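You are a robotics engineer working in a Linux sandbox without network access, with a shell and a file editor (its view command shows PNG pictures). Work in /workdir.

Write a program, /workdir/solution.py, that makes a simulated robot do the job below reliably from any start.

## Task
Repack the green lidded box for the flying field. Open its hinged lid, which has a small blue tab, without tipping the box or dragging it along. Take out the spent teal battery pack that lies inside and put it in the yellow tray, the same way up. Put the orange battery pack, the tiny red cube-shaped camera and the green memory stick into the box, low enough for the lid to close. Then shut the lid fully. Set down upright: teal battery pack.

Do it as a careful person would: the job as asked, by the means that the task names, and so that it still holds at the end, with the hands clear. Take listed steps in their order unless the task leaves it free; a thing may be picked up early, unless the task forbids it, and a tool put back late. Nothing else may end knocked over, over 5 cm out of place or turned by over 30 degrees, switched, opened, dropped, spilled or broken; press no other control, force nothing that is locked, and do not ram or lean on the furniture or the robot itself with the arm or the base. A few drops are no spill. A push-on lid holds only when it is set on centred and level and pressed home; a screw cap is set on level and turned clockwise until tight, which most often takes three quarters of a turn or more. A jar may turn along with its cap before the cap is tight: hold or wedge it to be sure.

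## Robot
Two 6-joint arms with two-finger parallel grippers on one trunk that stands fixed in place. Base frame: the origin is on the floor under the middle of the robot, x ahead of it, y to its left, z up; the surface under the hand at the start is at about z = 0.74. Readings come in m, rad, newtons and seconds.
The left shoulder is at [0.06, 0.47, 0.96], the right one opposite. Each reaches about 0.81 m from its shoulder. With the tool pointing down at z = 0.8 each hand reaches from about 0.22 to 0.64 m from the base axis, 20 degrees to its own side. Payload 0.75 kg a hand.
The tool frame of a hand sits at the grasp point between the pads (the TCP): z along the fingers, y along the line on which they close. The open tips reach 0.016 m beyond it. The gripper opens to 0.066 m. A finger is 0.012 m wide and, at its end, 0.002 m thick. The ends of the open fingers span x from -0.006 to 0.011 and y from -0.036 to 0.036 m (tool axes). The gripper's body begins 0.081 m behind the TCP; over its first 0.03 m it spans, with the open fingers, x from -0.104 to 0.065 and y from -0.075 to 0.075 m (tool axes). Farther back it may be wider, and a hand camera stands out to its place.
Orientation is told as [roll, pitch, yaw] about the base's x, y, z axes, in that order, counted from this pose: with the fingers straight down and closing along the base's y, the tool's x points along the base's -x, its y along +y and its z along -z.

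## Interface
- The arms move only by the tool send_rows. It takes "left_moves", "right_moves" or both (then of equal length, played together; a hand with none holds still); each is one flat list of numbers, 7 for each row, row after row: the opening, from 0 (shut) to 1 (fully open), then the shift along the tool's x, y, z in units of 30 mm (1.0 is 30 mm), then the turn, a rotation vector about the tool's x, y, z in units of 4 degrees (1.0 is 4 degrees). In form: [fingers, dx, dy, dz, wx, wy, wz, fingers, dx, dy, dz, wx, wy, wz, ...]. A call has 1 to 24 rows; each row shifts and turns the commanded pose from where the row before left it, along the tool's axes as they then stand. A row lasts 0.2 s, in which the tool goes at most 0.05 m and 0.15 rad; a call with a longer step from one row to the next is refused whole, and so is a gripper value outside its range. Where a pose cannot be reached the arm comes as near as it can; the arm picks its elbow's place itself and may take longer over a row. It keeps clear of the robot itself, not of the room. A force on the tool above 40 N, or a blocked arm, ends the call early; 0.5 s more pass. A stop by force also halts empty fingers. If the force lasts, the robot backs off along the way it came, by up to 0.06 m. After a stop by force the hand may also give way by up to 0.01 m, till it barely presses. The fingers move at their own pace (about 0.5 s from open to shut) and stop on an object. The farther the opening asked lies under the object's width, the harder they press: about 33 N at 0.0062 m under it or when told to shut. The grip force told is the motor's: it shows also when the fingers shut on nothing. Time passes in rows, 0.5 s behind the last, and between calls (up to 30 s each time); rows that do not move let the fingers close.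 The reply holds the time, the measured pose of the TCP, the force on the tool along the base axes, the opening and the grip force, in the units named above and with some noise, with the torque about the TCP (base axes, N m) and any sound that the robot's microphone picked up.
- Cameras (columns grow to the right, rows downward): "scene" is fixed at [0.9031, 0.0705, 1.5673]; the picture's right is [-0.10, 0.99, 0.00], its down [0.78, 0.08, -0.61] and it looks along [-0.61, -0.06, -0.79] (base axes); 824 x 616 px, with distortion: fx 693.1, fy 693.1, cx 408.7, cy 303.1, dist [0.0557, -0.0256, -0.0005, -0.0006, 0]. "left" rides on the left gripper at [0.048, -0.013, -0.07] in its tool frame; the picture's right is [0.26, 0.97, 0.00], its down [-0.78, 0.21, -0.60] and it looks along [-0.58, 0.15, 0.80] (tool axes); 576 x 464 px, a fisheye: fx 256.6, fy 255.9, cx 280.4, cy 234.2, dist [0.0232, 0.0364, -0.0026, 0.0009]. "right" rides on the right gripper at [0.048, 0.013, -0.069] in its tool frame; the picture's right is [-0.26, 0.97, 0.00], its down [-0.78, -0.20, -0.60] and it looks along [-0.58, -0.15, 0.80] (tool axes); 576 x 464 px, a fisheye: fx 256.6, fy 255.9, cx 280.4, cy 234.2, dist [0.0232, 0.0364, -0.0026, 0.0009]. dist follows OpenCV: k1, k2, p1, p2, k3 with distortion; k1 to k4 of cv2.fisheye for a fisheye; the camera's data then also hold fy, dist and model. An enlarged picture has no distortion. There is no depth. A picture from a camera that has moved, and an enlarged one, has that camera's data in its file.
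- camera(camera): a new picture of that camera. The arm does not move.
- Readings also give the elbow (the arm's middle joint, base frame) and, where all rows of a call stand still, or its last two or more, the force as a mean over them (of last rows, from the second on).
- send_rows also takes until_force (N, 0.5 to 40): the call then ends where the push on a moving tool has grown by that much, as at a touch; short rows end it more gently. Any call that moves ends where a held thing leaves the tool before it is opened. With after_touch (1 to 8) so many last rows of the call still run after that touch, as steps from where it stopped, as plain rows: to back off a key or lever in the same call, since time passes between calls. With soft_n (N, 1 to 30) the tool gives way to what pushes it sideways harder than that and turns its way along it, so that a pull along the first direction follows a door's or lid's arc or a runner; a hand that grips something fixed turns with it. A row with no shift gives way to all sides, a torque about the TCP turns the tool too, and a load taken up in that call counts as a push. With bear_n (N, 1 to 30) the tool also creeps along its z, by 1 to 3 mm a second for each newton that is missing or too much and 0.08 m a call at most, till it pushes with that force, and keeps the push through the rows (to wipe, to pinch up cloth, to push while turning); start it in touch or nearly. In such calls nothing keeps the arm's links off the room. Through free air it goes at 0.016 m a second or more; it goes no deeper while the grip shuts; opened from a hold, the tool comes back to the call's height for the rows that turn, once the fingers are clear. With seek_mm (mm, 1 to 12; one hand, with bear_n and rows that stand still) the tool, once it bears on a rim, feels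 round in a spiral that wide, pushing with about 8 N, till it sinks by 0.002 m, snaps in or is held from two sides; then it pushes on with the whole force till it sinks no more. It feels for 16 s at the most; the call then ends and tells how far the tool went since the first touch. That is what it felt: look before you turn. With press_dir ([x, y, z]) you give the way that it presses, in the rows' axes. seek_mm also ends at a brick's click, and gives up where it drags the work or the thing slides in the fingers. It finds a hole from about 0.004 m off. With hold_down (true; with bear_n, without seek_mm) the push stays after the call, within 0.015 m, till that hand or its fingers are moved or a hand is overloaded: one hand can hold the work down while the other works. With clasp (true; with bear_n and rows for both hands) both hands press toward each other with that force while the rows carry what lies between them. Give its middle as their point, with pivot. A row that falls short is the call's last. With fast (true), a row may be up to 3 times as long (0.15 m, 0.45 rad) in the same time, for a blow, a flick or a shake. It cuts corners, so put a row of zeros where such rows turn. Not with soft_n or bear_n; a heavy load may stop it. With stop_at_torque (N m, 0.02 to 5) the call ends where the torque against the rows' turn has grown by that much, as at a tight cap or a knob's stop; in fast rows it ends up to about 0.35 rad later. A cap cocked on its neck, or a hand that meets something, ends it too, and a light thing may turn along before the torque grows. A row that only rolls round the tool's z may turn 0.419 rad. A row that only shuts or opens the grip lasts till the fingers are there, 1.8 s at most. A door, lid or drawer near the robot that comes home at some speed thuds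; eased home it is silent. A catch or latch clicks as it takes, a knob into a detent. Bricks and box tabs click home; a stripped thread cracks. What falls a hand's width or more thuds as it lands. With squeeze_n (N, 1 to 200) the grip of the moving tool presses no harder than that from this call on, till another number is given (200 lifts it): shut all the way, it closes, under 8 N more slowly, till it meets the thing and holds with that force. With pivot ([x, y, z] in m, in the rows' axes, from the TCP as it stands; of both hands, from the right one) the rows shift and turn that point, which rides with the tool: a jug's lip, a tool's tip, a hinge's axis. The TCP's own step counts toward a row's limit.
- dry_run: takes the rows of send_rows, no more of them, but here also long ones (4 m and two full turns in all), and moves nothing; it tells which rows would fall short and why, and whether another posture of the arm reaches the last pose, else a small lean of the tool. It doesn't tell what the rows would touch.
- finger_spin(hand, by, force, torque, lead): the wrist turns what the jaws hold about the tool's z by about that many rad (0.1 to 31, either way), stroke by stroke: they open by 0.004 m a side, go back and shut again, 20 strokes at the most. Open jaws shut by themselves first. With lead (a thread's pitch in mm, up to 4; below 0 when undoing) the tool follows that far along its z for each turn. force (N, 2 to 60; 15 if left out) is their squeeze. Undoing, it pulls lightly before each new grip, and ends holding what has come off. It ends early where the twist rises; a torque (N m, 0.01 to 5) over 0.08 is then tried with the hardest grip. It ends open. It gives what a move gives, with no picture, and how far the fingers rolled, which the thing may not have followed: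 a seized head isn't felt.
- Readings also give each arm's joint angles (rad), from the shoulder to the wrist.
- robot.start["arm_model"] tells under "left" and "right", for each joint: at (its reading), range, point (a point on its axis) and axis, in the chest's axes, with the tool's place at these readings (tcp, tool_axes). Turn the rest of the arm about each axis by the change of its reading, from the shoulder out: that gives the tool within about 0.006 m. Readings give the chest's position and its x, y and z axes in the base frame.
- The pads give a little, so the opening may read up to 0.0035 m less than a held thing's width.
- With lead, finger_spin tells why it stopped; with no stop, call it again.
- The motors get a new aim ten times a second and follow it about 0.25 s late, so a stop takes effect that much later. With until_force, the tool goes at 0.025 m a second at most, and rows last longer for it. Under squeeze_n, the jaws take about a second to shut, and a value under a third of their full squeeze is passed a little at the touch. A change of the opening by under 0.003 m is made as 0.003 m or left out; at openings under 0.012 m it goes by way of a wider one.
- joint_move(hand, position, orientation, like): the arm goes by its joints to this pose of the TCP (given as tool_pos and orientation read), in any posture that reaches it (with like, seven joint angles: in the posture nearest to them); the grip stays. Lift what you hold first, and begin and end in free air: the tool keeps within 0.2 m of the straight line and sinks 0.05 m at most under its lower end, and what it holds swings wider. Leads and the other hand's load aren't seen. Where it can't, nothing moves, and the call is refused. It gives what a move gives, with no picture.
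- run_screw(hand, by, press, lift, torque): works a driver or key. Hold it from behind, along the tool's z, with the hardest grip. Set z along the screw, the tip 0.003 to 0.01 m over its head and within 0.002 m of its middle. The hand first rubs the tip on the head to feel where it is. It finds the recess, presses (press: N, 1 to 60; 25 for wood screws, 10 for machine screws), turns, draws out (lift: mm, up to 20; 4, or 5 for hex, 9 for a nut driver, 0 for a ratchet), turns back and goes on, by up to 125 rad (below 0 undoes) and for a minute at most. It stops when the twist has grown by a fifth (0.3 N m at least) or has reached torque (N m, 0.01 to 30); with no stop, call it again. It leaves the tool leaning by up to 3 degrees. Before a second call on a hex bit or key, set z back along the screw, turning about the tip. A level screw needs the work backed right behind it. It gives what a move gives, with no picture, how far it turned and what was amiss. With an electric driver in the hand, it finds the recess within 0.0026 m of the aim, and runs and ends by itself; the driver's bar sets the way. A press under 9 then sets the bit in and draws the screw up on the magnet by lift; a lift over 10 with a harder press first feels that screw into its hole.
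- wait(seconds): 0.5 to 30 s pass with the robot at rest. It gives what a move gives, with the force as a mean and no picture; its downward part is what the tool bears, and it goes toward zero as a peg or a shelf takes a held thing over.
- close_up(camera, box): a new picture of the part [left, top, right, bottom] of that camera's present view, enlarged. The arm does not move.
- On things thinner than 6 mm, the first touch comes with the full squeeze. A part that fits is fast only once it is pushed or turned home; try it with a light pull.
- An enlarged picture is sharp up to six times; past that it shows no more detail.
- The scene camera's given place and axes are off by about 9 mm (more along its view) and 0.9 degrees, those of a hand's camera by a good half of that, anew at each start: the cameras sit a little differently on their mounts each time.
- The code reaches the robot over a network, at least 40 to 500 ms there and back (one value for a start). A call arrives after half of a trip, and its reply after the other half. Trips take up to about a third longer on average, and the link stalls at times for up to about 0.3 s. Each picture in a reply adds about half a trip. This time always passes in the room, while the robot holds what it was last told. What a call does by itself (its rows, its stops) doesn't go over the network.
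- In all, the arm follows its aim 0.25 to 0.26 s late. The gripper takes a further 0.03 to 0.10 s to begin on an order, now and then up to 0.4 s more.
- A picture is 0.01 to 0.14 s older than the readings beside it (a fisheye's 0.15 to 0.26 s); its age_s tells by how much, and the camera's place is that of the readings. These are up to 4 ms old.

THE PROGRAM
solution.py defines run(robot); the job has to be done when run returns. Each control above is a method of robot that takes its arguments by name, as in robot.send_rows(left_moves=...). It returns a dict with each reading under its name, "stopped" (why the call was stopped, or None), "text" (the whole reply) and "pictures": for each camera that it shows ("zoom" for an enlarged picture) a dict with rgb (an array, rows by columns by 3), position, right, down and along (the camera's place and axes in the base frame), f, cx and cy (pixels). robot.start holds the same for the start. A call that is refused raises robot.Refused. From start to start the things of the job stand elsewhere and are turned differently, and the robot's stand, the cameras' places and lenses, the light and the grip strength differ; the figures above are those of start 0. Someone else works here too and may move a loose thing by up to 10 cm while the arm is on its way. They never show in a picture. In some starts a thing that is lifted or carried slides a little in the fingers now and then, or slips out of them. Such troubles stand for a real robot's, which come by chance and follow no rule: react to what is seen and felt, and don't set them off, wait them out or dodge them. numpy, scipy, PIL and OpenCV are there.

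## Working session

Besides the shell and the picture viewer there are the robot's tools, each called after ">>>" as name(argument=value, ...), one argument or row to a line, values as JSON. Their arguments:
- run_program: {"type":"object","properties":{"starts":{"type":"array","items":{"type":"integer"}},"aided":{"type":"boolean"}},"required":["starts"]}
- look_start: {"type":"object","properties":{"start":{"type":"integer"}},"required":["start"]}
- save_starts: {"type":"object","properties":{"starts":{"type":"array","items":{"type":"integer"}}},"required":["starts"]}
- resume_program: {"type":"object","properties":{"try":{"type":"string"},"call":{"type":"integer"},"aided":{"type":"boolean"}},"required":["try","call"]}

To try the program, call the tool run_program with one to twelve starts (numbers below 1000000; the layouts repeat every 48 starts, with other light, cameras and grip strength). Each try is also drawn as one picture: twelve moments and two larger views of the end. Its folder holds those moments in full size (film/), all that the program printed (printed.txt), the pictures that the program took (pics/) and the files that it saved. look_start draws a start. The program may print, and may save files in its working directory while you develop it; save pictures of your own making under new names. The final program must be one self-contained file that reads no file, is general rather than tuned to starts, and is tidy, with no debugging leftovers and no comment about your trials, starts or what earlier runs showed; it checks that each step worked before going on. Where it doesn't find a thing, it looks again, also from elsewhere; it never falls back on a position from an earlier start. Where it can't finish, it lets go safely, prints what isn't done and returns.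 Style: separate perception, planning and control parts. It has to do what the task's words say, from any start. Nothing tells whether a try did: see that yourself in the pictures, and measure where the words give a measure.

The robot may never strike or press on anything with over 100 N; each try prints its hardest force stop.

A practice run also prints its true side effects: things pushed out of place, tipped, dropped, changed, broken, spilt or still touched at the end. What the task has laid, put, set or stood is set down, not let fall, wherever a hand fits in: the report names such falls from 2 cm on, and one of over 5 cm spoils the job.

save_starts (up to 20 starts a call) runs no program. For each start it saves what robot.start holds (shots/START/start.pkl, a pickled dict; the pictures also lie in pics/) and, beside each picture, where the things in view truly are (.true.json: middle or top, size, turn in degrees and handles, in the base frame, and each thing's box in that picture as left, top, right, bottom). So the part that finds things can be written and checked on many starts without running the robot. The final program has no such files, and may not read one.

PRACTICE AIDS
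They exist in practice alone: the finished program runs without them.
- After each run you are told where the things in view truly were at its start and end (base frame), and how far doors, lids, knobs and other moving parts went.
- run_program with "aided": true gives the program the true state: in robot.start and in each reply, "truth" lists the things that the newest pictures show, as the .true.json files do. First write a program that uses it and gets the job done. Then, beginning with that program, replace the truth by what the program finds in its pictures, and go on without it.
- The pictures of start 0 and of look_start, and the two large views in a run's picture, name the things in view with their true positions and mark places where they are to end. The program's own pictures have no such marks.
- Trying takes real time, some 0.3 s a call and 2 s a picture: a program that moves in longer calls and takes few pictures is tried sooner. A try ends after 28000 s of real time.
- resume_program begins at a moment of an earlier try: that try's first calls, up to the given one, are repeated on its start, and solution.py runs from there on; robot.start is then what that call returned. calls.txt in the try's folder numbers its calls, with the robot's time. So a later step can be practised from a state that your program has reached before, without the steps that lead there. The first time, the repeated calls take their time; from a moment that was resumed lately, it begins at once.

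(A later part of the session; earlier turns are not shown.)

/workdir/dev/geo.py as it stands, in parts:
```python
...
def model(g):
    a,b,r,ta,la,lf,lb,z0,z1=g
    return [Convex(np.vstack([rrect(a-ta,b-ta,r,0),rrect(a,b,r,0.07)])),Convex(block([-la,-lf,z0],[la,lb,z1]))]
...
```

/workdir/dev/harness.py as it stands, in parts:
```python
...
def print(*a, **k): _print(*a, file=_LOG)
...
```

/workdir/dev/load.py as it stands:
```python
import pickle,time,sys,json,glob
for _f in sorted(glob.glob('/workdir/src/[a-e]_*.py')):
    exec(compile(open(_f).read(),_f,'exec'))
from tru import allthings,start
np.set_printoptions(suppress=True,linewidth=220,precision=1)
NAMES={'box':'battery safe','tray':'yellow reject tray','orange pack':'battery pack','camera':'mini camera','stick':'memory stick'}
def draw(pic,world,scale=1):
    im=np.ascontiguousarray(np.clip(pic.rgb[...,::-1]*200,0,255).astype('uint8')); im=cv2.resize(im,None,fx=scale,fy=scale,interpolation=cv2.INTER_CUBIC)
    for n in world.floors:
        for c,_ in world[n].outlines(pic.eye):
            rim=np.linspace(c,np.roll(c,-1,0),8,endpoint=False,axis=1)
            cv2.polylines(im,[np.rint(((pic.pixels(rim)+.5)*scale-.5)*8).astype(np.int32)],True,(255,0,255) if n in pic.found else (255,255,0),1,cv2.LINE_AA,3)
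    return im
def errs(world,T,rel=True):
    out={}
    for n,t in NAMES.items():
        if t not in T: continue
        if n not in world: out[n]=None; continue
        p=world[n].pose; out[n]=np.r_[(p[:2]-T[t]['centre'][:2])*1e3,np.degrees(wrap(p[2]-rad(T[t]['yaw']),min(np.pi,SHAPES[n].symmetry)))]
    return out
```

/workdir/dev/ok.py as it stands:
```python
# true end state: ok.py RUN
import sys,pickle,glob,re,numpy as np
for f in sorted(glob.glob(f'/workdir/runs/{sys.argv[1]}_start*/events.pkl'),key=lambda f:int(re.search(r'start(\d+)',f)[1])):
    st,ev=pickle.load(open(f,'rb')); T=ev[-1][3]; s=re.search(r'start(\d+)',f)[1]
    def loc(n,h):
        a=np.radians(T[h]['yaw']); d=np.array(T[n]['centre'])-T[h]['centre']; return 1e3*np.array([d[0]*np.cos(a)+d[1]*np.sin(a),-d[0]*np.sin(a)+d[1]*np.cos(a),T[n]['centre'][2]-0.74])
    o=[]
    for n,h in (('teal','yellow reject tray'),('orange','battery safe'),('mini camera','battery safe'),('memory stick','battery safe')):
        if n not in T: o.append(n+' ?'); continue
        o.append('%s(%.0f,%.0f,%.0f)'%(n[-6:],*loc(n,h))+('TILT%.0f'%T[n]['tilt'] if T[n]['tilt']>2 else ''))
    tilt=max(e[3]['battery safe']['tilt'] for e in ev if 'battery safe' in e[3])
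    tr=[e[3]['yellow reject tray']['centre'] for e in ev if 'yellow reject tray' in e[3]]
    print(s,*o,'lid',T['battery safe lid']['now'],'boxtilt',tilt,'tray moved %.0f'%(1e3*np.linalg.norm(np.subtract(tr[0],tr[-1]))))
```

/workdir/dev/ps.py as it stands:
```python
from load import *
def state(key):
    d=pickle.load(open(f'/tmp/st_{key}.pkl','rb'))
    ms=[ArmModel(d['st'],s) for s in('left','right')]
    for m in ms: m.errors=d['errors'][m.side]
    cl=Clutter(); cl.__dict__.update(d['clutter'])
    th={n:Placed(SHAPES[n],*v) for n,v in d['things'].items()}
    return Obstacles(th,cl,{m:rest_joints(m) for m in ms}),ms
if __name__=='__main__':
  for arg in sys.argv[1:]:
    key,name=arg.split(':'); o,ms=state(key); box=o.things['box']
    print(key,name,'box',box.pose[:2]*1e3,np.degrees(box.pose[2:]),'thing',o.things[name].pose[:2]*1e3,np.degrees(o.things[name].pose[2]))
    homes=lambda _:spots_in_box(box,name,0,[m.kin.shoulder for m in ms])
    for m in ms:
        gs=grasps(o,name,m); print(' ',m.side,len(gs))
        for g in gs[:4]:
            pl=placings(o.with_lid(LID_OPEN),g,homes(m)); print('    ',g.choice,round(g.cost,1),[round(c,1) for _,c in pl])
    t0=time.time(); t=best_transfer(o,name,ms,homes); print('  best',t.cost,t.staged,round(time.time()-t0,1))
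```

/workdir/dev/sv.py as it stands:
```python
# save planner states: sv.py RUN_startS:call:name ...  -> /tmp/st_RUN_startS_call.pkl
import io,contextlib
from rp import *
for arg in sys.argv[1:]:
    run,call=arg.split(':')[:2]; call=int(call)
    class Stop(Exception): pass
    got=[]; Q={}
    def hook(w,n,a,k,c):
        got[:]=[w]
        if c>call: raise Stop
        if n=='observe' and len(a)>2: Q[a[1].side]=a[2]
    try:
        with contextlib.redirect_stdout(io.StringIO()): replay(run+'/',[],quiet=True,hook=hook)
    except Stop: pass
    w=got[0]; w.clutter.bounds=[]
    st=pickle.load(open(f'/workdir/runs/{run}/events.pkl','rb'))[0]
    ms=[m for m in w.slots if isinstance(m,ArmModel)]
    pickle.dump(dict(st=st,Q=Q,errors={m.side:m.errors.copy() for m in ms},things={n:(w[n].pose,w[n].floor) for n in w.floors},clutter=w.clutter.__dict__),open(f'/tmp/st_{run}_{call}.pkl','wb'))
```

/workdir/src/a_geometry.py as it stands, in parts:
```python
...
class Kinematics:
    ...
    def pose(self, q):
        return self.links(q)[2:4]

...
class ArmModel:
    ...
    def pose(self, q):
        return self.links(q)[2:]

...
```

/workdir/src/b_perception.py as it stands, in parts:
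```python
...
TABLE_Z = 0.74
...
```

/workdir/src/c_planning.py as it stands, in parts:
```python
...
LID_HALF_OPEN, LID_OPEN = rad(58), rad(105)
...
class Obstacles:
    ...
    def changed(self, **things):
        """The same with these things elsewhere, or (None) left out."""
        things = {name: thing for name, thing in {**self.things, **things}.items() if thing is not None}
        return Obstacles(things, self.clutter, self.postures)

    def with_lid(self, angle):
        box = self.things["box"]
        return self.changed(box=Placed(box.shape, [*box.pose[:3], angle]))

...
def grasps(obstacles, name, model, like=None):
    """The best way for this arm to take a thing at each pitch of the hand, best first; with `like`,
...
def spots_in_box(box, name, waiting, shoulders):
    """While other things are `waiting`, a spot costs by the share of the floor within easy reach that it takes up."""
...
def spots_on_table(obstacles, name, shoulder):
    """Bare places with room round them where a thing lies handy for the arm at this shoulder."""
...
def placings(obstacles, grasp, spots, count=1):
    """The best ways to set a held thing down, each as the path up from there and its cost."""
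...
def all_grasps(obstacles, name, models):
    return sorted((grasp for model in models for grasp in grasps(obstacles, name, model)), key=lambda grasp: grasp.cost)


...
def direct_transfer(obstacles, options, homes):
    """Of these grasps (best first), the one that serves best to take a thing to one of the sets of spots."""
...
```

>>> run_program(
  starts=[3,24,25,28,40,42,37,46,36,39,11,18],
  aided=true,
)

```text
start 3: the program ran to its end; ended at 377 s after 191 calls; force stops 0; side effects: none; picture: runs/044_start3/film.png
truly, at the start (base frame, m): battery safe lid middle [0.38, -0.051, 0.813], turned to -0.0 degrees (shut 0.0, open 115.0); yellow reject tray middle [0.27, -0.253, 0.75], turned -78.0 degrees; battery pack middle [0.216, -0.082, 0.759], turned 100.0 degrees; battery safe middle [0.38, -0.05, 0.775], turned 0.0 degrees; mini camera middle [0.202, 0.103, 0.749], turned -180.0 degrees; memory stick middle [0.25, 0.068, 0.744], turned -15.0 degrees; capacitor middle [0.229, 0.282, 0.751], turned 45.0 degrees; paper cup middle [0.351, 0.345, 0.786], turned 133.0 degrees
truly, at the end (base frame, m): battery safe lid middle [0.368, 0.063, 0.888], turned to 107.4 degrees (shut 0.0, open 115.0); battery pack middle [0.271, -0.251, 0.766], turned -78.0 degrees; yellow reject tray middle [0.27, -0.252, 0.75], turned -78.0 degrees; battery pack middle [0.302, -0.028, 0.763], turned 108.0 degrees; battery safe middle [0.376, -0.044, 0.775], turned 4.0 degrees; mini camera middle [0.202, 0.103, 0.749], turned -180.0 degrees; memory stick middle [0.483, -0.205, 0.744], turned -151.0 degrees; paper cup middle [0.351, 0.345, 0.786], turned 133.0 degrees; half-built quadcopter middle [0.513, 0.434, 0.758], turned 63.0 degrees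; capacitor middle [0.229, 0.282, 0.751], turned 45.0 degrees; speed controller middle [0.394, 0.568, 0.743], turned 31.0 degrees; power lead middle [0.289, 0.612, 0.744], turned -82.0 degrees
truly, parts that move: battery safe lid turns from 0 (shut) to 115 (open) degrees: -0 at the start, -0 to 107.4 on the way, 107.4 at the end

start 24: the program ran to its end; ended at 483 s after 257 calls; force stops 0; side effects: none; picture: runs/044_start24/film.png
truly, at the start (base frame, m): battery safe lid middle [0.581, -0.101, 0.813], turned to -0.0 degrees (shut 0.0, open 115.0); yellow reject tray middle [0.355, -0.307, 0.75], turned -87.0 degrees; battery pack middle [0.405, -0.176, 0.759], turned 55.0 degrees; battery safe middle [0.581, -0.1, 0.775], turned 0.0 degrees; mini camera middle [0.32, 0.155, 0.749], turned 174.0 degrees; memory stick middle [0.517, 0.009, 0.744], turned 6.0 degrees; capacitor middle [0.229, 0.232, 0.751], turned 45.0 degrees; paper cup middle [0.351, 0.295, 0.786], turned 133.0 degrees; capacitor middle [0.287, 0.353, 0.751], turned 96.0 degrees
truly, at the end (base frame, m): battery safe lid middle [0.571, -0.097, 0.813], turned to -0.0 degrees (shut 0.0, open 115.0); battery pack middle [0.353, -0.306, 0.766], turned -91.0 degrees; yellow reject tray middle [0.355, -0.307, 0.75], turned -87.0 degrees; battery pack middle [0.608, -0.079, 0.763], turned 12.0 degrees; battery safe middle [0.571, -0.096, 0.775], turned 2.0 degrees; paper cup middle [0.351, 0.295, 0.786], turned 133.0 degrees; capacitor middle [0.287, 0.353, 0.751], turned 96.0 degrees; half-built quadcopter middle [0.513, 0.384, 0.758], turned 63.0 degrees; capacitor middle [0.229, 0.232, 0.751], turned 45.0 degrees; power lead middle [0.534, 0.6, 0.744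], turned -26.0 degrees
truly, parts that move: battery safe lid turns from 0 (shut) to 115 (open) degrees: -0 at the start, -0 to 106.8 on the way, -0 at the end

start 25: the program ran to its end; ended at 532 s after 238 calls; force stops 0; side effects: none; picture: runs/044_start25/film.png
truly, at the start (base frame, m): battery safe lid middle [0.596, -0.051, 0.813], turned to -0.0 degrees (shut 0.0, open 115.0); yellow reject tray middle [0.539, -0.274, 0.75], turned 159.0 degrees; battery pack middle [0.443, -0.15, 0.759], turned 93.0 degrees; battery safe middle [0.596, -0.05, 0.775], turned 0.0 degrees; mini camera middle [0.282, 0.137, 0.749], turned -161.0 degrees; memory stick middle [0.294, -0.07, 0.744], turned 20.0 degrees; capacitor middle [0.279, 0.282, 0.751], turned 45.0 degrees; paper cup middle [0.401, 0.345, 0.786], turned 133.0 degrees
truly, at the end (base frame, m): battery safe lid middle [0.589, -0.05, 0.813], turned to -0.0 degrees (shut 0.0, open 115.0); battery pack middle [0.538, -0.274, 0.766], turned -23.0 degrees; yellow reject tray middle [0.539, -0.274, 0.75], turned 159.0 degrees; battery pack middle [0.603, -0.034, 0.763], turned 32.0 degrees; battery safe middle [0.589, -0.049, 0.775], turned 3.0 degrees; memory stick middle [0.596, -0.039, 0.786], turned -150.0 degrees; paper cup middle [0.401, 0.345, 0.786], turned 133.0 degrees; capacitor middle [0.279, 0.282, 0.751], turned 45.0 degrees; half-built quadcopter middle [0.563, 0.434, 0.758], turned 63.0 degrees
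truly, parts that move: battery safe lid turns from 0 (shut) to 115 (open) degrees: -0 at the start, -0 to 105.3 on the way, -0 at the end

start 28: the program ran to its end; ended at 473 s after 232 calls; force stops 0; side effects: none; picture: runs/044_start28/film.png
truly, at the start (base frame, m): battery safe lid middle [0.593, -0.101, 0.813], turned to -0.0 degrees (shut 0.0, open 115.0); yellow reject tray middle [0.528, -0.304, 0.75], turned 152.0 degrees; battery pack middle [0.3, -0.068, 0.759], turned -165.0 degrees; battery safe middle [0.593, -0.1, 0.775], turned 0.0 degrees; mini camera middle [0.284, 0.098, 0.749], turned -72.0 degrees; memory stick middle [0.301, 0.014, 0.744], turned 158.0 degrees; capacitor middle [0.229, 0.232, 0.751], turned 45.0 degrees; paper cup middle [0.351, 0.295, 0.786], turned 133.0 degrees; capacitor middle [0.287, 0.353, 0.751], turned 96.0 degrees
truly, at the end (base frame, m): battery safe lid middle [0.589, -0.101, 0.813], turned to -0.0 degrees (shut 0.0, open 115.0); battery pack middle [0.531, -0.301, 0.766], turned -28.0 degrees; yellow reject tray middle [0.531, -0.303, 0.75], turned 152.0 degrees; battery safe middle [0.589, -0.1, 0.775], turned 2.0 degrees; paper cup middle [0.351, 0.295, 0.786], turned 133.0 degrees; capacitor middle [0.287, 0.353, 0.751], turned 96.0 degrees; half-built quadcopter middle [0.513, 0.384, 0.758], turned 63.0 degrees; speed controller middle [0.394, 0.518, 0.743], turned 31.0 degrees; capacitor middle [0.229, 0.232, 0.751], turned 45.0 degrees; power lead middle [0.534, 0.6, 0.744], turned -26.0 degrees
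truly, parts that move: battery safe lid turns from 0 (shut) to 115 (open) degrees: -0 at the start, -0 to 104.4 on the way, -0 at the end

start 40: the program ran to its end; ended at 490 s after 243 calls; force stops 0; side effects: none; picture: runs/044_start40/film.png
truly, at the start (base frame, m): battery safe lid middle [0.41, -0.165, 0.813], turned to -0.0 degrees (shut 0.0, open 115.0); yellow reject tray middle [0.269, -0.322, 0.75], turned 178.0 degrees; battery pack middle [0.235, -0.155, 0.759], turned 90.0 degrees; battery safe middle [0.41, -0.164, 0.775], turned 0.0 degrees; mini camera middle [0.34, 0.06, 0.749], turned 147.0 degrees; memory stick middle [0.256, -0.007, 0.744], turned -87.0 degrees; capacitor middle [0.229, 0.232, 0.751], turned 45.0 degrees; paper cup middle [0.351, 0.295, 0.786], turned 133.0 degrees
truly, at the end (base frame, m): battery safe lid middle [0.406, -0.163, 0.813], turned to -0.0 degrees (shut 0.0, open 115.0); battery pack middle [0.273, -0.323, 0.766], turned -2.0 degrees; yellow reject tray middle [0.269, -0.322, 0.75], turned 178.0 degrees; battery pack middle [0.333, -0.18, 0.763], turned 106.0 degrees; battery safe middle [0.406, -0.162, 0.775], turned 2.0 degrees; memory stick middle [0.4, -0.181, 0.748], turned -179.0 degrees; paper cup middle [0.351, 0.295, 0.786], turned 133.0 degrees; half-built quadcopter middle [0.513, 0.384, 0.758], turned 63.0 degrees; speed controller middle [0.394, 0.518, 0.743], turned 31.0 degrees; power lead middle [0.289, 0.562, 0.744], turned -82.0 degrees; capacitor middle [0.229, 0.232, 0.751], turned 45.0 degrees; power lead middle [0.534, 0.6, 0.744], turned -26.0 degrees
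truly, parts that move: battery safe lid turns from 0 (shut) to 115 (open) degrees: -0 at the start, -0 to 106.4 on the way, -0 at the end

start 42: the program ran to its end; ended at 522 s after 280 calls; force stops 0; side effects: none; picture: runs/044_start42/film.png
truly, at the start (base frame, m): battery safe lid middle [0.46, -0.089, 0.813], turned to -0.0 degrees (shut 0.0, open 115.0); yellow reject tray middle [0.278, -0.251, 0.75], turned -171.0 degrees; battery pack middle [0.266, -0.147, 0.759], turned 179.0 degrees; battery safe middle [0.46, -0.088, 0.775], turned 0.0 degrees; mini camera middle [0.296, 0.163, 0.749], turned -103.0 degrees; memory stick middle [0.256, -0.058, 0.744], turned 29.0 degrees; capacitor middle [0.279, 0.282, 0.751], turned 45.0 degrees; paper cup middle [0.401, 0.345, 0.786], turned 133.0 degrees
truly, at the end (base frame, m): battery safe lid middle [0.456, -0.085, 0.813], turned to -0.0 degrees (shut 0.0, open 115.0); battery pack middle [0.277, -0.247, 0.766], turned -6.0 degrees; yellow reject tray middle [0.28, -0.249, 0.75], turned -171.0 degrees; battery pack middle [0.393, -0.104, 0.763], turned -178.0 degrees; battery safe middle [0.456, -0.084, 0.775], turned 2.0 degrees; mini camera middle [0.521, -0.101, 0.753], turned 77.0 degrees; memory stick middle [0.474, -0.123, 0.748], turned -88.0 degrees; paper cup middle [0.401, 0.345, 0.786], turned 133.0 degrees; capacitor middle [0.337, 0.403, 0.751], turned 96.0 degrees; capacitor middle [0.279, 0.282, 0.751], turned 45.0 degrees; half-built quadcopter middle [0.563, 0.434, 0.758], turned 63.0 degrees; speed controller middle [0.444, 0.568, 0.743], turned 31.0 degrees; power lead middle [0.339, 0.612, 0.744], turned -82.0 degrees
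truly, parts that move: battery safe lid turns from 0 (shut) to 115 (open) degrees: -0 at the start, -0 to 107.1 on the way, -0 at the end

start 37: the program ran to its end; ended at 548 s after 254 calls; force stops 0; side effects: none; picture: runs/044_start37/film.png
truly, at the start (base frame, m): battery safe lid middle [0.603, -0.051, 0.813], turned to -0.0 degrees (shut 0.0, open 115.0); yellow reject tray middle [0.311, -0.261, 0.75], turned 120.0 degrees; battery pack middle [0.36, -0.105, 0.759], turned -96.0 degrees; battery safe middle [0.603, -0.05, 0.775], turned 0.0 degrees; mini camera middle [0.293, 0.152, 0.749], turned 145.0 degrees; memory stick middle [0.337, 0.064, 0.744], turned -154.0 degrees; capacitor middle [0.279, 0.282, 0.751], turned 45.0 degrees; paper cup middle [0.401, 0.345, 0.786], turned 133.0 degrees
truly, at the end (base frame, m): battery safe lid middle [0.598, -0.048, 0.813], turned to -0.0 degrees (shut 0.0, open 115.0); battery pack middle [0.314, -0.258, 0.766], turned -76.0 degrees; yellow reject tray middle [0.312, -0.261, 0.75], turned 120.0 degrees; battery pack middle [0.624, -0.044, 0.763], turned -162.0 degrees; battery safe middle [0.598, -0.047, 0.775], turned 3.0 degrees; paper cup middle [0.401, 0.345, 0.786], turned 133.0 degrees; capacitor middle [0.279, 0.282, 0.751], turned 45.0 degrees; half-built quadcopter middle [0.563, 0.434, 0.758], turned 63.0 degrees
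truly, parts that move: battery safe lid turns from 0 (shut) to 115 (open) degrees: -0 at the start, -0 to 106.1 on the way, -0 at the end

start 46: the program ran to its end; ended at 560 s after 247 calls; force stops 0; side effects: none; picture: runs/044_start46/film.png
truly, at the start (base frame, m): battery safe lid middle [0.553, -0.051, 0.813], turned to -0.0 degrees (shut 0.0, open 115.0); yellow reject tray middle [0.436, -0.217, 0.75], turned -110.0 degrees; battery pack middle [0.318, 0.048, 0.759], turned -99.0 degrees; battery safe middle [0.553, -0.05, 0.775], turned 0.0 degrees; mini camera middle [0.229, 0.162, 0.749], turned -148.0 degrees; memory stick middle [0.246, -0.026, 0.744], turned 81.0 degrees; capacitor middle [0.279, 0.282, 0.751], turned 45.0 degrees; paper cup middle [0.401, 0.345, 0.786], turned 133.0 degrees
truly, at the end (base frame, m): battery safe lid middle [0.551, -0.044, 0.813], turned to -0.0 degrees (shut 0.0, open 115.0); battery pack middle [0.437, -0.214, 0.766], turned 69.0 degrees; yellow reject tray middle [0.436, -0.216, 0.75], turned -110.0 degrees; battery safe middle [0.551, -0.043, 0.775], turned 3.0 degrees; mini camera middle [0.509, -0.04, 0.753], turned 152.0 degrees; memory stick middle [0.531, -0.082, 0.748], turned -179.0 degrees; paper cup middle [0.401, 0.345, 0.786], turned 133.0 degrees; capacitor middle [0.279, 0.282, 0.751], turned 45.0 degrees; half-built quadcopter middle [0.563, 0.434, 0.758], turned 63.0 degrees; speed controller middle [0.444, 0.568, 0.743], turned 31.0 degrees; power lead middle [0.339, 0.612, 0.744], turned -82.0 degrees
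truly, parts that move: battery safe lid turns from 0 (shut) to 115 (open) degrees: -0 at the start, -0 to 105.4 on the way, -0 at the end

start 36: the program ran to its end; ended at 558 s after 262 calls; force stops 0; side effects: none; picture: runs/044_start36/film.png
truly, at the start (base frame, m): battery safe lid middle [0.46, 0.077, 0.813], turned to -0.0 degrees (shut 0.0, open 115.0); yellow reject tray middle [0.383, -0.206, 0.75], turned 34.0 degrees; battery pack middle [0.281, -0.046, 0.759], turned -64.0 degrees; battery safe middle [0.46, 0.078, 0.775], turned 0.0 degrees; mini camera middle [0.231, 0.265, 0.749], turned -41.0 degrees; memory stick middle [0.246, 0.135, 0.744], turned -78.0 degrees; capacitor middle [0.279, 0.282, 0.751], turned 45.0 degrees; paper cup middle [0.401, 0.345, 0.786], turned 133.0 degrees; capacitor middle [0.337, 0.403, 0.751], turned 96.0 degrees
truly, at the end (base frame, m): battery safe lid middle [0.458, 0.08, 0.813], turned to -0.0 degrees (shut 0.0, open 115.0); battery pack middle [0.388, -0.202, 0.766], turned -147.0 degrees; yellow reject tray middle [0.383, -0.206, 0.75], turned 34.0 degrees; battery pack middle [0.52, 0.085, 0.763], turned 4.0 degrees; battery safe middle [0.458, 0.08, 0.775], turned 4.0 degrees; mini camera middle [0.438, 0.095, 0.753], turned -86.0 degrees; memory stick middle [0.461, 0.044, 0.748], turned 140.0 degrees; paper cup middle [0.401, 0.345, 0.786], turned 133.0 degrees; capacitor middle [0.279, 0.282, 0.751], turned 45.0 degrees; half-built quadcopter middle [0.563, 0.434, 0.758], turned 63.0 degrees; speed controller middle [0.444, 0.568, 0.743], turned 31.0 degrees; power lead middle [0.339, 0.612, 0.744], turned -82.0 degrees
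truly, parts that move: battery safe lid turns from 0 (shut) to 115 (open) degrees: -0 at the start, -0 to 105.1 on the way, -0 at the end

start 39: the program ran to its end; ended at 505 s after 229 calls; force stops 0; side effects: none; picture: runs/044_start39/film.png
truly, at the start (base frame, m): battery safe lid middle [0.51, 0.084, 0.813], turned to -0.0 degrees (shut 0.0, open 115.0); yellow reject tray middle [0.403, -0.134, 0.75], turned 75.0 degrees; battery pack middle [0.345, 0.057, 0.759], turned -95.0 degrees; battery safe middle [0.51, 0.085, 0.775], turned 0.0 degrees; mini camera middle [0.286, 0.254, 0.749], turned -4.0 degrees; memory stick middle [0.33, 0.18, 0.744], turned -136.0 degrees; capacitor middle [0.329, 0.282, 0.751], turned 45.0 degrees; paper cup middle [0.451, 0.345, 0.786], turned 133.0 degrees; capacitor middle [0.387, 0.403, 0.751], turned 96.0 degrees
truly, at the end (base frame, m): battery safe lid middle [0.51, 0.086, 0.813], turned to -0.0 degrees (shut 0.0, open 115.0); battery pack middle [0.403, -0.132, 0.766], turned -79.0 degrees; yellow reject tray middle [0.404, -0.134, 0.75], turned 75.0 degrees; battery pack middle [0.559, 0.071, 0.763], turned -176.0 degrees; battery safe middle [0.51, 0.086, 0.775], turned 3.0 degrees; mini camera middle [0.477, 0.102, 0.753], turned -56.0 degrees; memory stick middle [0.479, 0.052, 0.748], turned 169.0 degrees; paper cup middle [0.451, 0.345, 0.786], turned 133.0 degrees; capacitor middle [0.387, 0.403, 0.751], turned 96.0 degrees; capacitor middle [0.329, 0.282, 0.751], turned 45.0 degrees; half-built quadcopter middle [0.613, 0.434, 0.758], turned 63.0 degrees
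truly, parts that move: battery safe lid turns from 0 (shut) to 115 (open) degrees: -0 at the start, -0 to 106.2 on the way, -0 at the end

start 11: the program ran to its end; ended at 431 s after 230 calls; force stops 0; side effects: none; picture: runs/044_start11/film.png
truly, at the start (base frame, m): battery safe lid middle [0.54, -0.051, 0.813], turned to -0.0 degrees (shut 0.0, open 115.0); yellow reject tray middle [0.433, -0.236, 0.75], turned 125.0 degrees; battery pack middle [0.272, -0.127, 0.759], turned -138.0 degrees; battery safe middle [0.54, -0.05, 0.775], turned 0.0 degrees; mini camera middle [0.298, 0.08, 0.749], turned -102.0 degrees; memory stick middle [0.326, 0.001, 0.744], turned 7.0 degrees; capacitor middle [0.279, 0.282, 0.751], turned 45.0 degrees; paper cup middle [0.401, 0.345, 0.786], turned 133.0 degrees
truly, at the end (base frame, m): battery safe lid middle [0.539, -0.048, 0.813], turned to -0.0 degrees (shut 0.0, open 115.0); battery pack middle [0.435, -0.232, 0.766], turned -58.0 degrees; yellow reject tray middle [0.434, -0.236, 0.75], turned 125.0 degrees; battery pack middle [0.584, -0.028, 0.763], turned 40.0 degrees; battery safe middle [0.539, -0.047, 0.775], turned 4.0 degrees; memory stick middle [0.484, -0.069, 0.748], turned 4.0 degrees; paper cup middle [0.401, 0.345, 0.786], turned 133.0 degrees; capacitor middle [0.279, 0.282, 0.751], turned 45.0 degrees; half-built quadcopter middle [0.563, 0.434, 0.758], turned 63.0 degrees
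truly, parts that move: battery safe lid turns from 0 (shut) to 115 (open) degrees: -0 at the start, -0 to 105.7 on the way, -0 at the end

start 18: the program ran to its end; ended at 584 s after 278 calls; force stops 0; side effects: none; picture: runs/044_start18/film.png
truly, at the start (base frame, m): battery safe lid middle [0.51, 0.093, 0.813], turned to -0.0 degrees (shut 0.0, open 115.0); yellow reject tray middle [0.458, -0.152, 0.75], turned -17.0 degrees; battery pack middle [0.293, -0.02, 0.759], turned -113.0 degrees; battery safe middle [0.51, 0.094, 0.775], turned 0.0 degrees; mini camera middle [0.4, 0.297, 0.749], turned 89.0 degrees; memory stick middle [0.387, 0.218, 0.744], turned 82.0 degrees; capacitor middle [0.329, 0.332, 0.751], turned 45.0 degrees; paper cup middle [0.451, 0.395, 0.786], turned 133.0 degrees; capacitor middle [0.387, 0.453, 0.751], turned 96.0 degrees
truly, at the end (base frame, m): battery safe lid middle [0.511, 0.096, 0.813], turned to -0.0 degrees (shut 0.0, open 115.0); battery pack middle [0.458, -0.153, 0.766], turned -17.0 degrees; yellow reject tray middle [0.458, -0.152, 0.75], turned -17.0 degrees; battery pack middle [0.558, 0.084, 0.763], turned -11.0 degrees; battery safe middle [0.511, 0.097, 0.775], turned 4.0 degrees; mini camera middle [0.487, 0.114, 0.753], turned 124.0 degrees; memory stick middle [0.439, 0.079, 0.748], turned 26.0 degrees; paper cup middle [0.451, 0.395, 0.786], turned 133.0 degrees; capacitor middle [0.387, 0.453, 0.751], turned 96.0 degrees; capacitor middle [0.329, 0.332, 0.751], turned 45.0 degrees; half-built quadcopter middle [0.613, 0.484, 0.758], turned 63.0 degrees; power lead middle [0.39, 0.662, 0.744], turned -82.0 degrees
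truly, parts that move: battery safe lid turns from 0 (shut) to 115 (open) degrees: -0 at the start, -0 to 105 on the way, -0 at the end
```

```bash
cd /workdir && python dev/fs.py 044; python dev/ok.py 044; grep -v -E 'catch|clamp|below|press|touch' runs/044_start3/log.txt | tail -60 | cut -c1-220
```

```text
3 sti:R7.5/12.7S catch lid58:R3.1 lid105:R1.4 tea:R0.1/0.2 ora:R2.0/5.4 <188 no way to move it>xN Not done: putting the camera in the box; putting the stick in the box; checking the contents; shutting the lid calls 191 real 701 sim 376.4 box [-4.  6.  0.] y4 t0 lid 107.4
11 catch lid58:R2.3 lid105:R1.6 tea:R2.0/2.1 ora:R1.8/8.2 cam:R1.9/6.7 sti:R0.5/2.5 lid58:L1.0 lid0:R4.9 {220 click} OK calls 230 real 759 sim 431.1 box [-1.  4.  0.] y4 t0 lid -0.0
18 catch lid58:R5.9 lid105:R12.4 tea:L0.4/2.3S tea:R0.0/0.1 ora:L0.6/2.9 cam:L0.3/2.4 sti:L1.9/5.6 lid58:L0.5 lid0:L1.4 {267 click} OK calls 278 real 947 sim 583.7 box [1. 3. 0.] y4 t0 lid -0.0
24 sti:L8.5/18.7S catch lid58:R2.6 lid105:R1.7 tea:R2.0/2.2 ora:R1.8/9.4 cam:R2.3/6.8 sti:R0.1/2.7 lid58:L2.8 lid0:R5.6 {247 click} OK calls 257 real 829 sim 483.3 box [-10.   4.   0.] y2 t0 lid -0.0
25 catch lid58:R5.5 lid105:R3.2 tea:R6.2/6.4 ora:R1.0/10.6 cam:R1.3/10.0 sti:R4.5/15.3 lid58:L2.2 lid0:R12.0 {228 click} OK calls 238 real 860 sim 531.1 box [-7.  1.  0.] y3 t0 lid -0.0
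28 catch lid58:R4.8 lid105:R1.5 tea:R2.3/2.4 ora:R0.7/8.5 cam:R1.5/7.5 sti:R0.8/4.2 lid58:L2.8 lid0:R5.0 {222 click} OK calls 232 real 788 sim 472.9 box [-4.  1.  0.] y2 t0 lid -0.0
36 catch lid58:R2.7 lid105:L4.8 tea:L0.2/5.5S tea:R3.7/3.7 ora:L51.7/54.7 cam:L0.8/3.4 sti:L2.1/2.8 lid58:L0.7 lid0:L0.9 {251 click} OK calls 262 real 930 sim 556.9 box [-2.  3.  0.] y4 t0 lid -0.0
37 catch lid58:R4.4 lid105:R2.9 tea:R4.6/4.9 ora:R2.2/12.1 <124 the orange pack does not lie as planned> ora:R2.4/10.8 cam:R4.6/13.7 <164 the camera does not lie as planned> cam:R2.9/12.4 <168 the camera does not lie as planned> cam:R3.3/12.7 sti:R1.1/6.9 lid58:L2.2 lid0:R12.7 {244 click} OK calls 254 real 916 sim 547.1 box [-5.  4.  0.] y3 t0 lid -0.0
39 catch lid58:R4.3 lid105:L4.7 tea:L4.9/7.7 ora:L3.3/6.2 <113 the orange pack does not lie as planned> ora:L3.8/6.3 cam:L0.1/2.3 sti:L0.7/1.6 <172 the stick does not lie as planned> sti:L1.3/3.0 lid58:L0.5 lid0:L1.3 {218 click} OK calls 229 real 846 sim 504.0 box [0. 1. 0.] y3 t0 lid -0.0
40 catch lid58:R2.2 lid105:R0.9 tea:R0.0/0.0 ora:R6.3/10.2 <121 the orange pack does not lie as planned> ora:R7.4/10.6 cam:R2.4/3.2 sti:R7.7/7.8 <178 no free way for the right arm> sti:R7.7/7.8 lid58:L1.6 lid0:R1.4 {233 click} OK calls 243 real 828 sim 490.0 box [-4.  3.  0.] y2 t0 lid -0.0
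42 catch lid58:R2.1 lid105:R1.1 tea:R0.1/0.2 ora:R0.0/4.6 cam:L0.0/4.0S cam:R0.6/2.6 sti:R0.2/1.2 lid58:L0.7 lid0:R2.7 {271 click} OK calls 280 real 870 sim 522.2 box [-4.  4.  0.] y2 t0 lid -0.0
46 catch lid58:R2.4 lid105:R2.0 tea:R2.9/3.7 ora:R21.5/28.0 <118 the orange pack does not lie as planned> ora:R13.5/20.2 cam:L0.2/6.7S <153 the camera does not lie as planned> cam:R4.4/10.4 <166 the camera does not lie as planned> cam:R1.8/7.8 sti:R3.1/7.9 lid58:L1.2 lid0:R6.1 {237 click} OK calls 247 real 925 sim 559.5 box [-2.  8.  0.] y3 t0 lid -0.0
3 teal(-1,1,26) orange(-73,21,23) camera(-163,159,9)  stick(96,-168,4) lid 107.4 boxtilt 1 tray moved 1
11 teal(3,-3,26) orange(46,16,23) camera(-37,34,13)  stick(-56,-18,8) lid -0.0 boxtilt 2 tray moved 1
18 teal(0,-1,26) orange(46,-16,23) camera(-23,19,13)  stick(-73,-13,8) lid -0.0 boxtilt 1 tray moved 0
24 teal(-1,-2,26) orange(38,16,23) camera(-44,40,13)  stick(-56,-19,8) lid -0.0 boxtilt 1 tray moved 0
25 teal(1,0,26) orange(15,14,23) camera(-45,4,13)  stick(8,10,46) lid -0.0 boxtilt 1 tray moved 0
28 teal(1,-2,26) orange(41,16,23) camera(-83,8,13)  stick(-36,-34,8) lid -0.0 boxtilt 1 tray moved 3
36 teal(6,1,26) orange(62,1,23) camera(-19,16,13)  stick(0,-36,8) lid -0.0 boxtilt 1 tray moved 0
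37 teal(2,-3,26) orange(26,2,23) camera(-41,39,13)  stick(-52,-18,8) lid -0.0 boxtilt 1 tray moved 1
39 teal(2,1,26) orange(48,-18,23) camera(-32,18,13)  stick(-33,-32,8) lid -0.0 boxtilt 1 tray moved 1
40 teal(-4,1,26) orange(-74,-15,23) camera(77,-37,13)  stick(-7,-19,8) lid -0.0 boxtilt 1 tray moved 0
42 teal(3,-2,26) orange(-64,-18,23) camera(64,-19,13)  stick(17,-40,8) lid -0.0 boxtilt 1 tray moved 3
46 teal(-2,0,26) orange(54,0,23) camera(-42,5,13)  stick(-22,-38,8) lid -0.0 boxtilt 1 tray moved 1
[61] see left  box(5,2,1)lid-0.0/-0.0 ora(5,-0,-0)
[64] see left 
[99] see right  box(4,2,0)lid2.6/2.6 seam tra(5,-0,0) ora(5,-1,-0) sti(9,3,0)
[99] stroke right 3.1 58 | box [-5.  1.  0.] y3 t0 lid 2.6
[105] led [-1.2 -1.7  0.1] | box [-4.  6.  0.] y4 t0 lid 56.7
[107] see scene  box(3,3,0)lid56.8/56.8 tra(5,-1,0) tea(5,-1,2) sti(10,2,0) cam(2,1,1)
[112] see scene  box(3,3,0)lid56.4/56.8 tra(5,-2,0) ora(5,-2,-0) tea(5,-1,1) sti(11,2,1) cam(3,1,1)
[112] stroke right 1.4 105 | box [-4.  6.  0.] y4 t0 lid 56.8
[117] led [-0.4  0.1 -1.3] | box [-4.  6.  0.] y4 t0 lid 107.2
[119] see scene  box(3,3,0)lid106.7/107.3 tra(5,-2,0) tea(5,-1,1) sti(11,2,1)
[119] pick teal pack right [  0. -10.   0.   0.   0.   0.] 0.1 0.2 False | box [-4.  6.  0.] y4 t0 lid 107.3
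[122] see right  box(4,2,1)lid106.7/107.3 tea(5,-0,-1)
[129] see right  box(4,1,1)lid106.7/107.3 tea(5,-1,-0)
[130] down [ 1.  -0.3  1.8] | box [-4.  6.  0.] y4 t0 lid 107.3
[131] shut 34.6 [2.1 0.8 1.2] | box [-4.  6.  0.] y4 t0 lid 107.4
[132] placing [(np.float64(0.1), np.float64(0.742))] | box [-4.  6.  0.] y4 t0 lid 107.4
[136] see right  tra(6,-3,0)
[136] placing [(np.float64(0.1), np.float64(0.742))] | box [-4.  6.  0.] y4 t0 lid 107.4
[144] see right  tra(6,-3,1) tea(6,-3,1)
[144] nudge orange pack right 11.2 | box [-4.  6.  0.] y4 t0 lid 107.4
[149] see right  box(4,0,1)lid106.7/107.4 tra(6,-3,1) ora(4,-2,1) cam(2,1,1)
[149] nudge orange pack right 12.1 | box [-4.  6.  0.] y4 t0 lid 107.4
[152] see right  box(4,0,1)lid106.7/107.4 ora(4,-2,1)
[159] see right  box(4,0,1)lid106.7/107.4 tra(7,-1,2) ora(4,-1,1)
[159] pick orange pack right [180. -20.   6.   0.  -0.   0.] 2.0 5.4 False | box [-4.  6.  0.] y4 t0 lid 107.4
[163] see right  box(5,-0,1)lid106.7/107.4 tra(6,-2,1) ora(4,-2,1) tea(5,-2,1)
[169] see right  box(5,-0,1)lid106.7/107.4 tra(5,-1,1) ora(4,-2,1) tea(5,-2,1)
[170] down [-2.6  0.3 -0. ] | box [-4.  6.  0.] y4 t0 lid 107.4
[171] shut 35.6 [-2.   0.1 -0.4] | box [-4.  6.  0.] y4 t0 lid 107.4
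[172] placing [(np.float64(3.4), np.float64(0.744))] | box [-4.  6.  0.] y4 t0 lid 107.4
[177] see right  box(5,0,1)lid106.7/107.4 tra(6,-1,1) tea(5,-3,1)
[177] placing [(np.float64(3.4), np.float64(0.744))] | box [-4.  6.  0.] y4 t0 lid 107.4
[188] see right  box(5,0,1)lid106.6/107.4 tra(7,-1,1) ora(4,-2,-0) tea(5,-4,1)
Setback: no way to move it
[188] SETBACK no way to move it  | box [-4.  6.  0.] y4 t0 lid 107.4
Setback: no way to move it
[188] SETBACK no way to move it  | box [-4.  6.  0.] y4 t0 lid 107.4
Setback: no way to move it
[188] SETBACK no way to move it  | box [-4.  6.  0.] y4 t0 lid 107.4
Setback: no way to move it
[188] SETBACK no way to move it  | box [-4.  6.  0.] y4 t0 lid 107.4
Setback: no way to move it
[188] SETBACK no way to move it  | box [-4.  6.  0.] y4 t0 lid 107.4
Setback: no way to move it
[188] SETBACK no way to move it  | box [-4.  6.  0.] y4 t0 lid 107.4
Setback: no way to move it
[188] SETBACK no way to move it  | box [-4.  6.  0.] y4 t0 lid 107.4
Setback: no way to move it
[188] SETBACK no way to move it  | box [-4.  6.  0.] y4 t0 lid 107.4
Setback: no way to move it
[188] SETBACK no way to move it  | box [-4.  6.  0.] y4 t0 lid 107.4
Setback: no way to move it
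[188] SETBACK no way to move it  | box [-4.  6.  0.] y4 t0 lid 107.4
Setback: no way to move it
[188] SETBACK no way to move it  | box [-4.  6.  0.] y4 t0 lid 107.4
Setback: no way to move it
[188] SETBACK no way to move it  | box [-4.  6.  0.] y4 t0 lid 107.4
[191] see scene  box(5,1,1)lid106.8/107.4 tra(8,-5,1) ora(4,-2,-0) tea(3,-3,-2) sti(12,1,1)
Not done: putting the camera in the box; putting the stick in the box; checking the contents; shutting the lid
calls 191 real 701 sim 376.4 box [-4.  6.  0.] y4 t0 lid 107.4
```

```bash
cd /workdir/dev && export OMP_NUM_THREADS=1 && python sv.py 044_start3:188 044_start3:12 && cat > t.py <<'E'
from ps import *
key,name=sys.argv[1].split(':')
o,ms=state(key); th=o.things[name]; box=o.things['box']
for n,t in o.things.items(): print(n,t.pose[:2]*1e3,np.degrees(t.pose[2:]),t.floor)
homes=[spots_in_box(box,name,1,[m.kin.shoulder for m in ms])]
for m in ms:
    gs=grasps(o,name,m); print(' ',m.side,len(gs))
    for g in gs[:8]:
        pl=placings(o.with_lid(LID_OPEN),g,homes[0]); print('    ',g.choice,round(g.cost,1),[round(c,1) for _,c in pl],[[round(c,1) for _,c in placings(o,g,spots_on_table(o,name,k.kin.shoulder))] for k in ms])
opts=all_grasps(o,name,ms)
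for second in ms:
    sp=spots_on_table(o,name,second.kin.shoulder); print(second.side,[(p[:2]*1e3).round().tolist() for p in sp.points[::24*6]],sp.prices[::24*6])
    first=direct_transfer(o,opts,[sp]); print(first.cost,first.grasp and first.grasp.model.side)
E
python t.py 044_start3_188:camera; python cm.py 044_start3:14,187
```

```text
box [380.7 -43.9] [  4.8 106.6] 0.74
tray [ 277.  -252.5] [102.6   0. ] 0.74
camera [204.3  98. ] [91.1  0. ] 0.74
stick [ 494.2 -204. ] [-150.4    0. ] 0.74
teal pack [ 276.  -254.6] [-77.   0.] 0.742
orange pack [305.9 -30. ] [108.   0.] 0.744
  left 3
     [ 0 10 24  0  0  1] 5.7 [] [[np.float64(0.6)], [np.float64(6.7)]]
     [  0  20  24 -12   0   1] 6.5 [] [[np.float64(0.4)], [np.float64(3.6)]]
     [  0  30  24 -12   0   1] 6.6 [] [[np.float64(0.4)], [np.float64(2.9)]]
  right 0
left [[253.0, 98.0], [298.0, 98.0], [358.0, 113.0], [283.0, 113.0], [388.0, 113.0], [268.0, 83.0], [388.0, 128.0], [253.0, 128.0], [433.0, 98.0], [433.0, 143.0], [238.0, 143.0], [328.0, 143.0]] [2.  1.8 1.7 2.  1.6 2.3 1.8 2.2 1.8 1.8 2.4 2.1]
6.288175237328616 left
right [[403.0, -187.0], [388.0, -217.0], [373.0, -202.0], [403.0, -247.0], [418.0, -247.0], [553.0, -262.0], [208.0, -7.0], [538.0, -277.0], [568.0, -247.0], [568.0, -262.0], [448.0, -277.0], [268.0, 83.0]] [2.4 2.8 3.2 3.3 3.5 3.5 5.2 3.7 3.8 3.9 4.1 5.5]
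9.500057423803927 left
```

View /workdir/runs/044_start3/film.png

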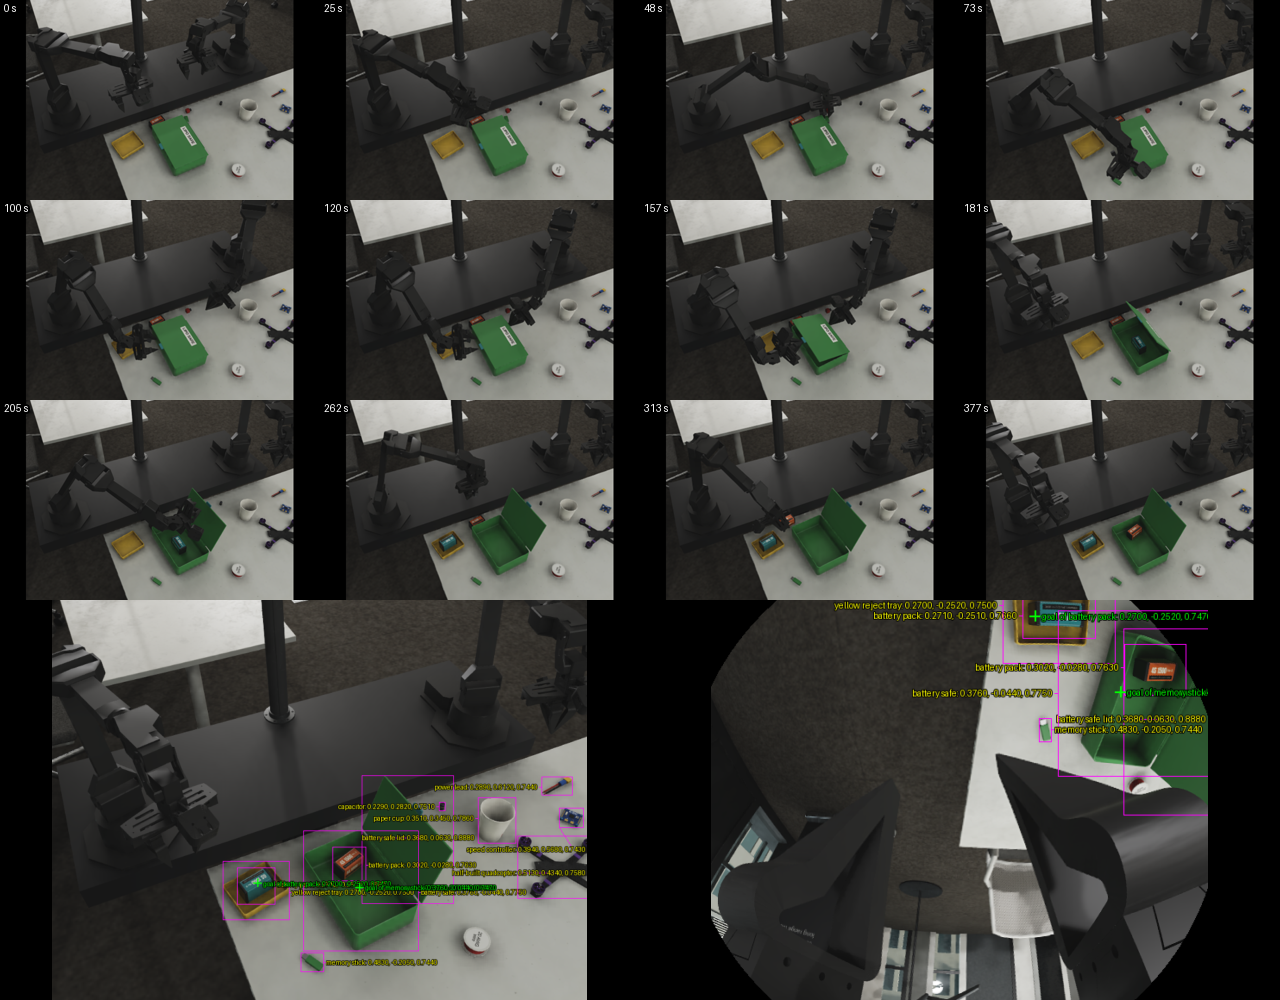

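```bash
cd /workdir/dev && export OMP_NUM_THREADS=1 && cat >> t.py <<'E'
    print([(p[:2]*1e3).round().tolist() for p in sp.points[::24]])
    for path,c in placings(o,first.grasp,sp,6):
        thing=first.grasp.thing(path[0],TABLE_Z); then=o.changed(**{name:thing}); gs=grasps(then,name,second)
        print('   ',thing.pose[:2]*1e3,np.degrees(thing.pose[2]),round(c,1),[round(g.cost,1) for g in gs[:3]],direct_transfer(then,gs,homes).cost)
E
python t.py 044_start3_188:camera | tail -22
```

```text
teal pack [ 276.  -254.6] [-77.   0.] 0.742
orange pack [305.9 -30. ] [108.   0.] 0.744
  left 3
     [ 0 10 24  0  0  1] 5.7 [] [[np.float64(0.6)], [np.float64(6.7)]]
     [  0  20  24 -12   0   1] 6.5 [] [[np.float64(0.4)], [np.float64(3.6)]]
     [  0  30  24 -12   0   1] 6.6 [] [[np.float64(0.4)], [np.float64(2.9)]]
  right 0
left [[253.0, 98.0], [298.0, 98.0], [358.0, 113.0], [283.0, 113.0], [388.0, 113.0], [268.0, 83.0], [388.0, 128.0], [253.0, 128.0], [433.0, 98.0], [433.0, 143.0], [238.0, 143.0], [328.0, 143.0]] [2.  1.8 1.7 2.  1.6 2.3 1.8 2.2 1.8 1.8 2.4 2.1]
6.288175237328616 left
[[253.0, 98.0], [268.0, 98.0], [328.0, 98.0], [313.0, 98.0], [238.0, 98.0], [283.0, 98.0], [298.0, 98.0], [343.0, 98.0], [358.0, 98.0], [238.0, 83.0], [373.0, 98.0], [388.0, 98.0], [358.0, 113.0], [433.0, 113.0], [343.0, 113.0], [238.0, 113.0], [403.0, 113.0], [418.0, 113.0], [283.0, 113.0], [298.0, 113.0], [313.0, 113.0], [328.0, 113.0], [268.0, 113.0], [373.0, 113.0], [388.0, 113.0], [253.0, 113.0], [403.0, 98.0], [448.0, 113.0], [253.0, 83.0], [418.0, 98.0], [268.0, 83.0], [343.0, 128.0], [328.0, 128.0], [448.0, 128.0], [283.0, 128.0], [298.0, 128.0], [388.0, 128.0], [268.0, 128.0], [403.0, 128.0], [433.0, 128.0], [238.0, 128.0], [313.0, 128.0], [253.0, 128.0], [373.0, 128.0], [358.0,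 128.0], [418.0, 128.0], [463.0, 128.0], [463.0, 113.0], [433.0, 98.0], [283.0, 83.0], [223.0, 68.0], [313.0, 143.0], [268.0, 143.0], [253.0, 143.0], [433.0, 143.0], [418.0, 143.0], [373.0, 143.0], [358.0, 143.0], [283.0, 143.0], [403.0, 143.0], [238.0, 143.0], [298.0, 143.0], [463.0, 143.0], [343.0, 143.0], [448.0, 143.0], [388.0, 143.0], [328.0, 143.0], [298.0, 83.0], [478.0, 128.0], [478.0, 143.0]]
    [342.6  97.4] 135.0004743908666 0.5 [np.float64(1.3), np.float64(1.8), np.float64(2.4)] inf
    [372.6  97.4] 135.00044049280183 0.5 [np.float64(1.3), np.float64(2.2), np.float64(2.3)] inf
    [252.6 112.4] 120.00040930236068 0.6 [np.float64(1.6), np.float64(1.9), np.float64(2.0)] inf
    [282.6 112.4] 120.00037259474638 0.6 [np.float64(0.8), np.float64(1.1), np.float64(1.7)] inf
    [417.6 112.4] 135.00038702282922 0.6 [np.float64(0.9), np.float64(1.6), np.float64(1.7)] inf
    [387.6 112.4] 135.00041633622286 0.6 [np.float64(1.1), np.float64(1.5), np.float64(2.0)] inf
right [[403.0, -187.0], [388.0, -217.0], [373.0, -202.0], [403.0, -247.0], [418.0, -247.0], [553.0, -262.0], [208.0, -7.0], [538.0, -277.0], [568.0, -247.0], [568.0, -262.0], [448.0, -277.0], [268.0, 83.0]] [2.4 2.8 3.2 3.3 3.5 3.5 5.2 3.7 3.8 3.9 4.1 5.5]
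9.500057423803927 left
[[403.0, -187.0], [388.0, -187.0], [388.0, -202.0], [373.0, -187.0], [403.0, -202.0], [223.0, 68.0], [388.0, -217.0], [418.0, -172.0], [403.0, -217.0], [418.0, -187.0], [403.0, -172.0], [433.0, -172.0], [373.0, -202.0], [403.0, -232.0], [388.0, -232.0], [223.0, -142.0], [388.0, -172.0], [373.0, -172.0], [403.0, -247.0], [238.0, 83.0], [388.0, -247.0], [358.0, -172.0], [223.0, -157.0], [223.0, 83.0], [418.0, -247.0], [373.0, -217.0], [223.0, 53.0], [418.0, -262.0], [403.0, -262.0], [538.0, -262.0], [553.0, -262.0], [553.0, -247.0], [253.0, 83.0], [418.0, -202.0], [238.0, 68.0], [418.0, -232.0], [208.0, -7.0], [208.0, 8.0], [208.0, -22.0], [208.0, 23.0], [523.0, -262.0], [523.0, -277.0], [538.0, -277.0], [403.0, -277.0], [418.0, -277.0], [208.0, -37.0], [433.0, -277.0], [388.0, -262.0], [568.0, -247.0], [508.0, -277.0], [208.0, 38.0], [553.0, -277.0], [208.0, -52.0], [208.0, -67.0], [568.0, -262.0], [418.0, -217.0], [538.0, -247.0], [208.0, -82.0], [433.0, -262.0], [448.0, -172.0], [448.0, -277.0], [568.0, -277.0], [373.0, -232.0], [358.0, -187.0], [208.0, -97.0], [568.0, -232.0], [268.0, 83.0], [463.0, -292.0], [493.0, -292.0], [433.0, -292.0]]
    [237.6  82.4] 90.00072576859034 2.9 [] inf
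    [222.6  67.4] 90.00076804331727 3.0 [] inf
    [267.6  82.4] 90.00072448701795 4.0 [] inf
```

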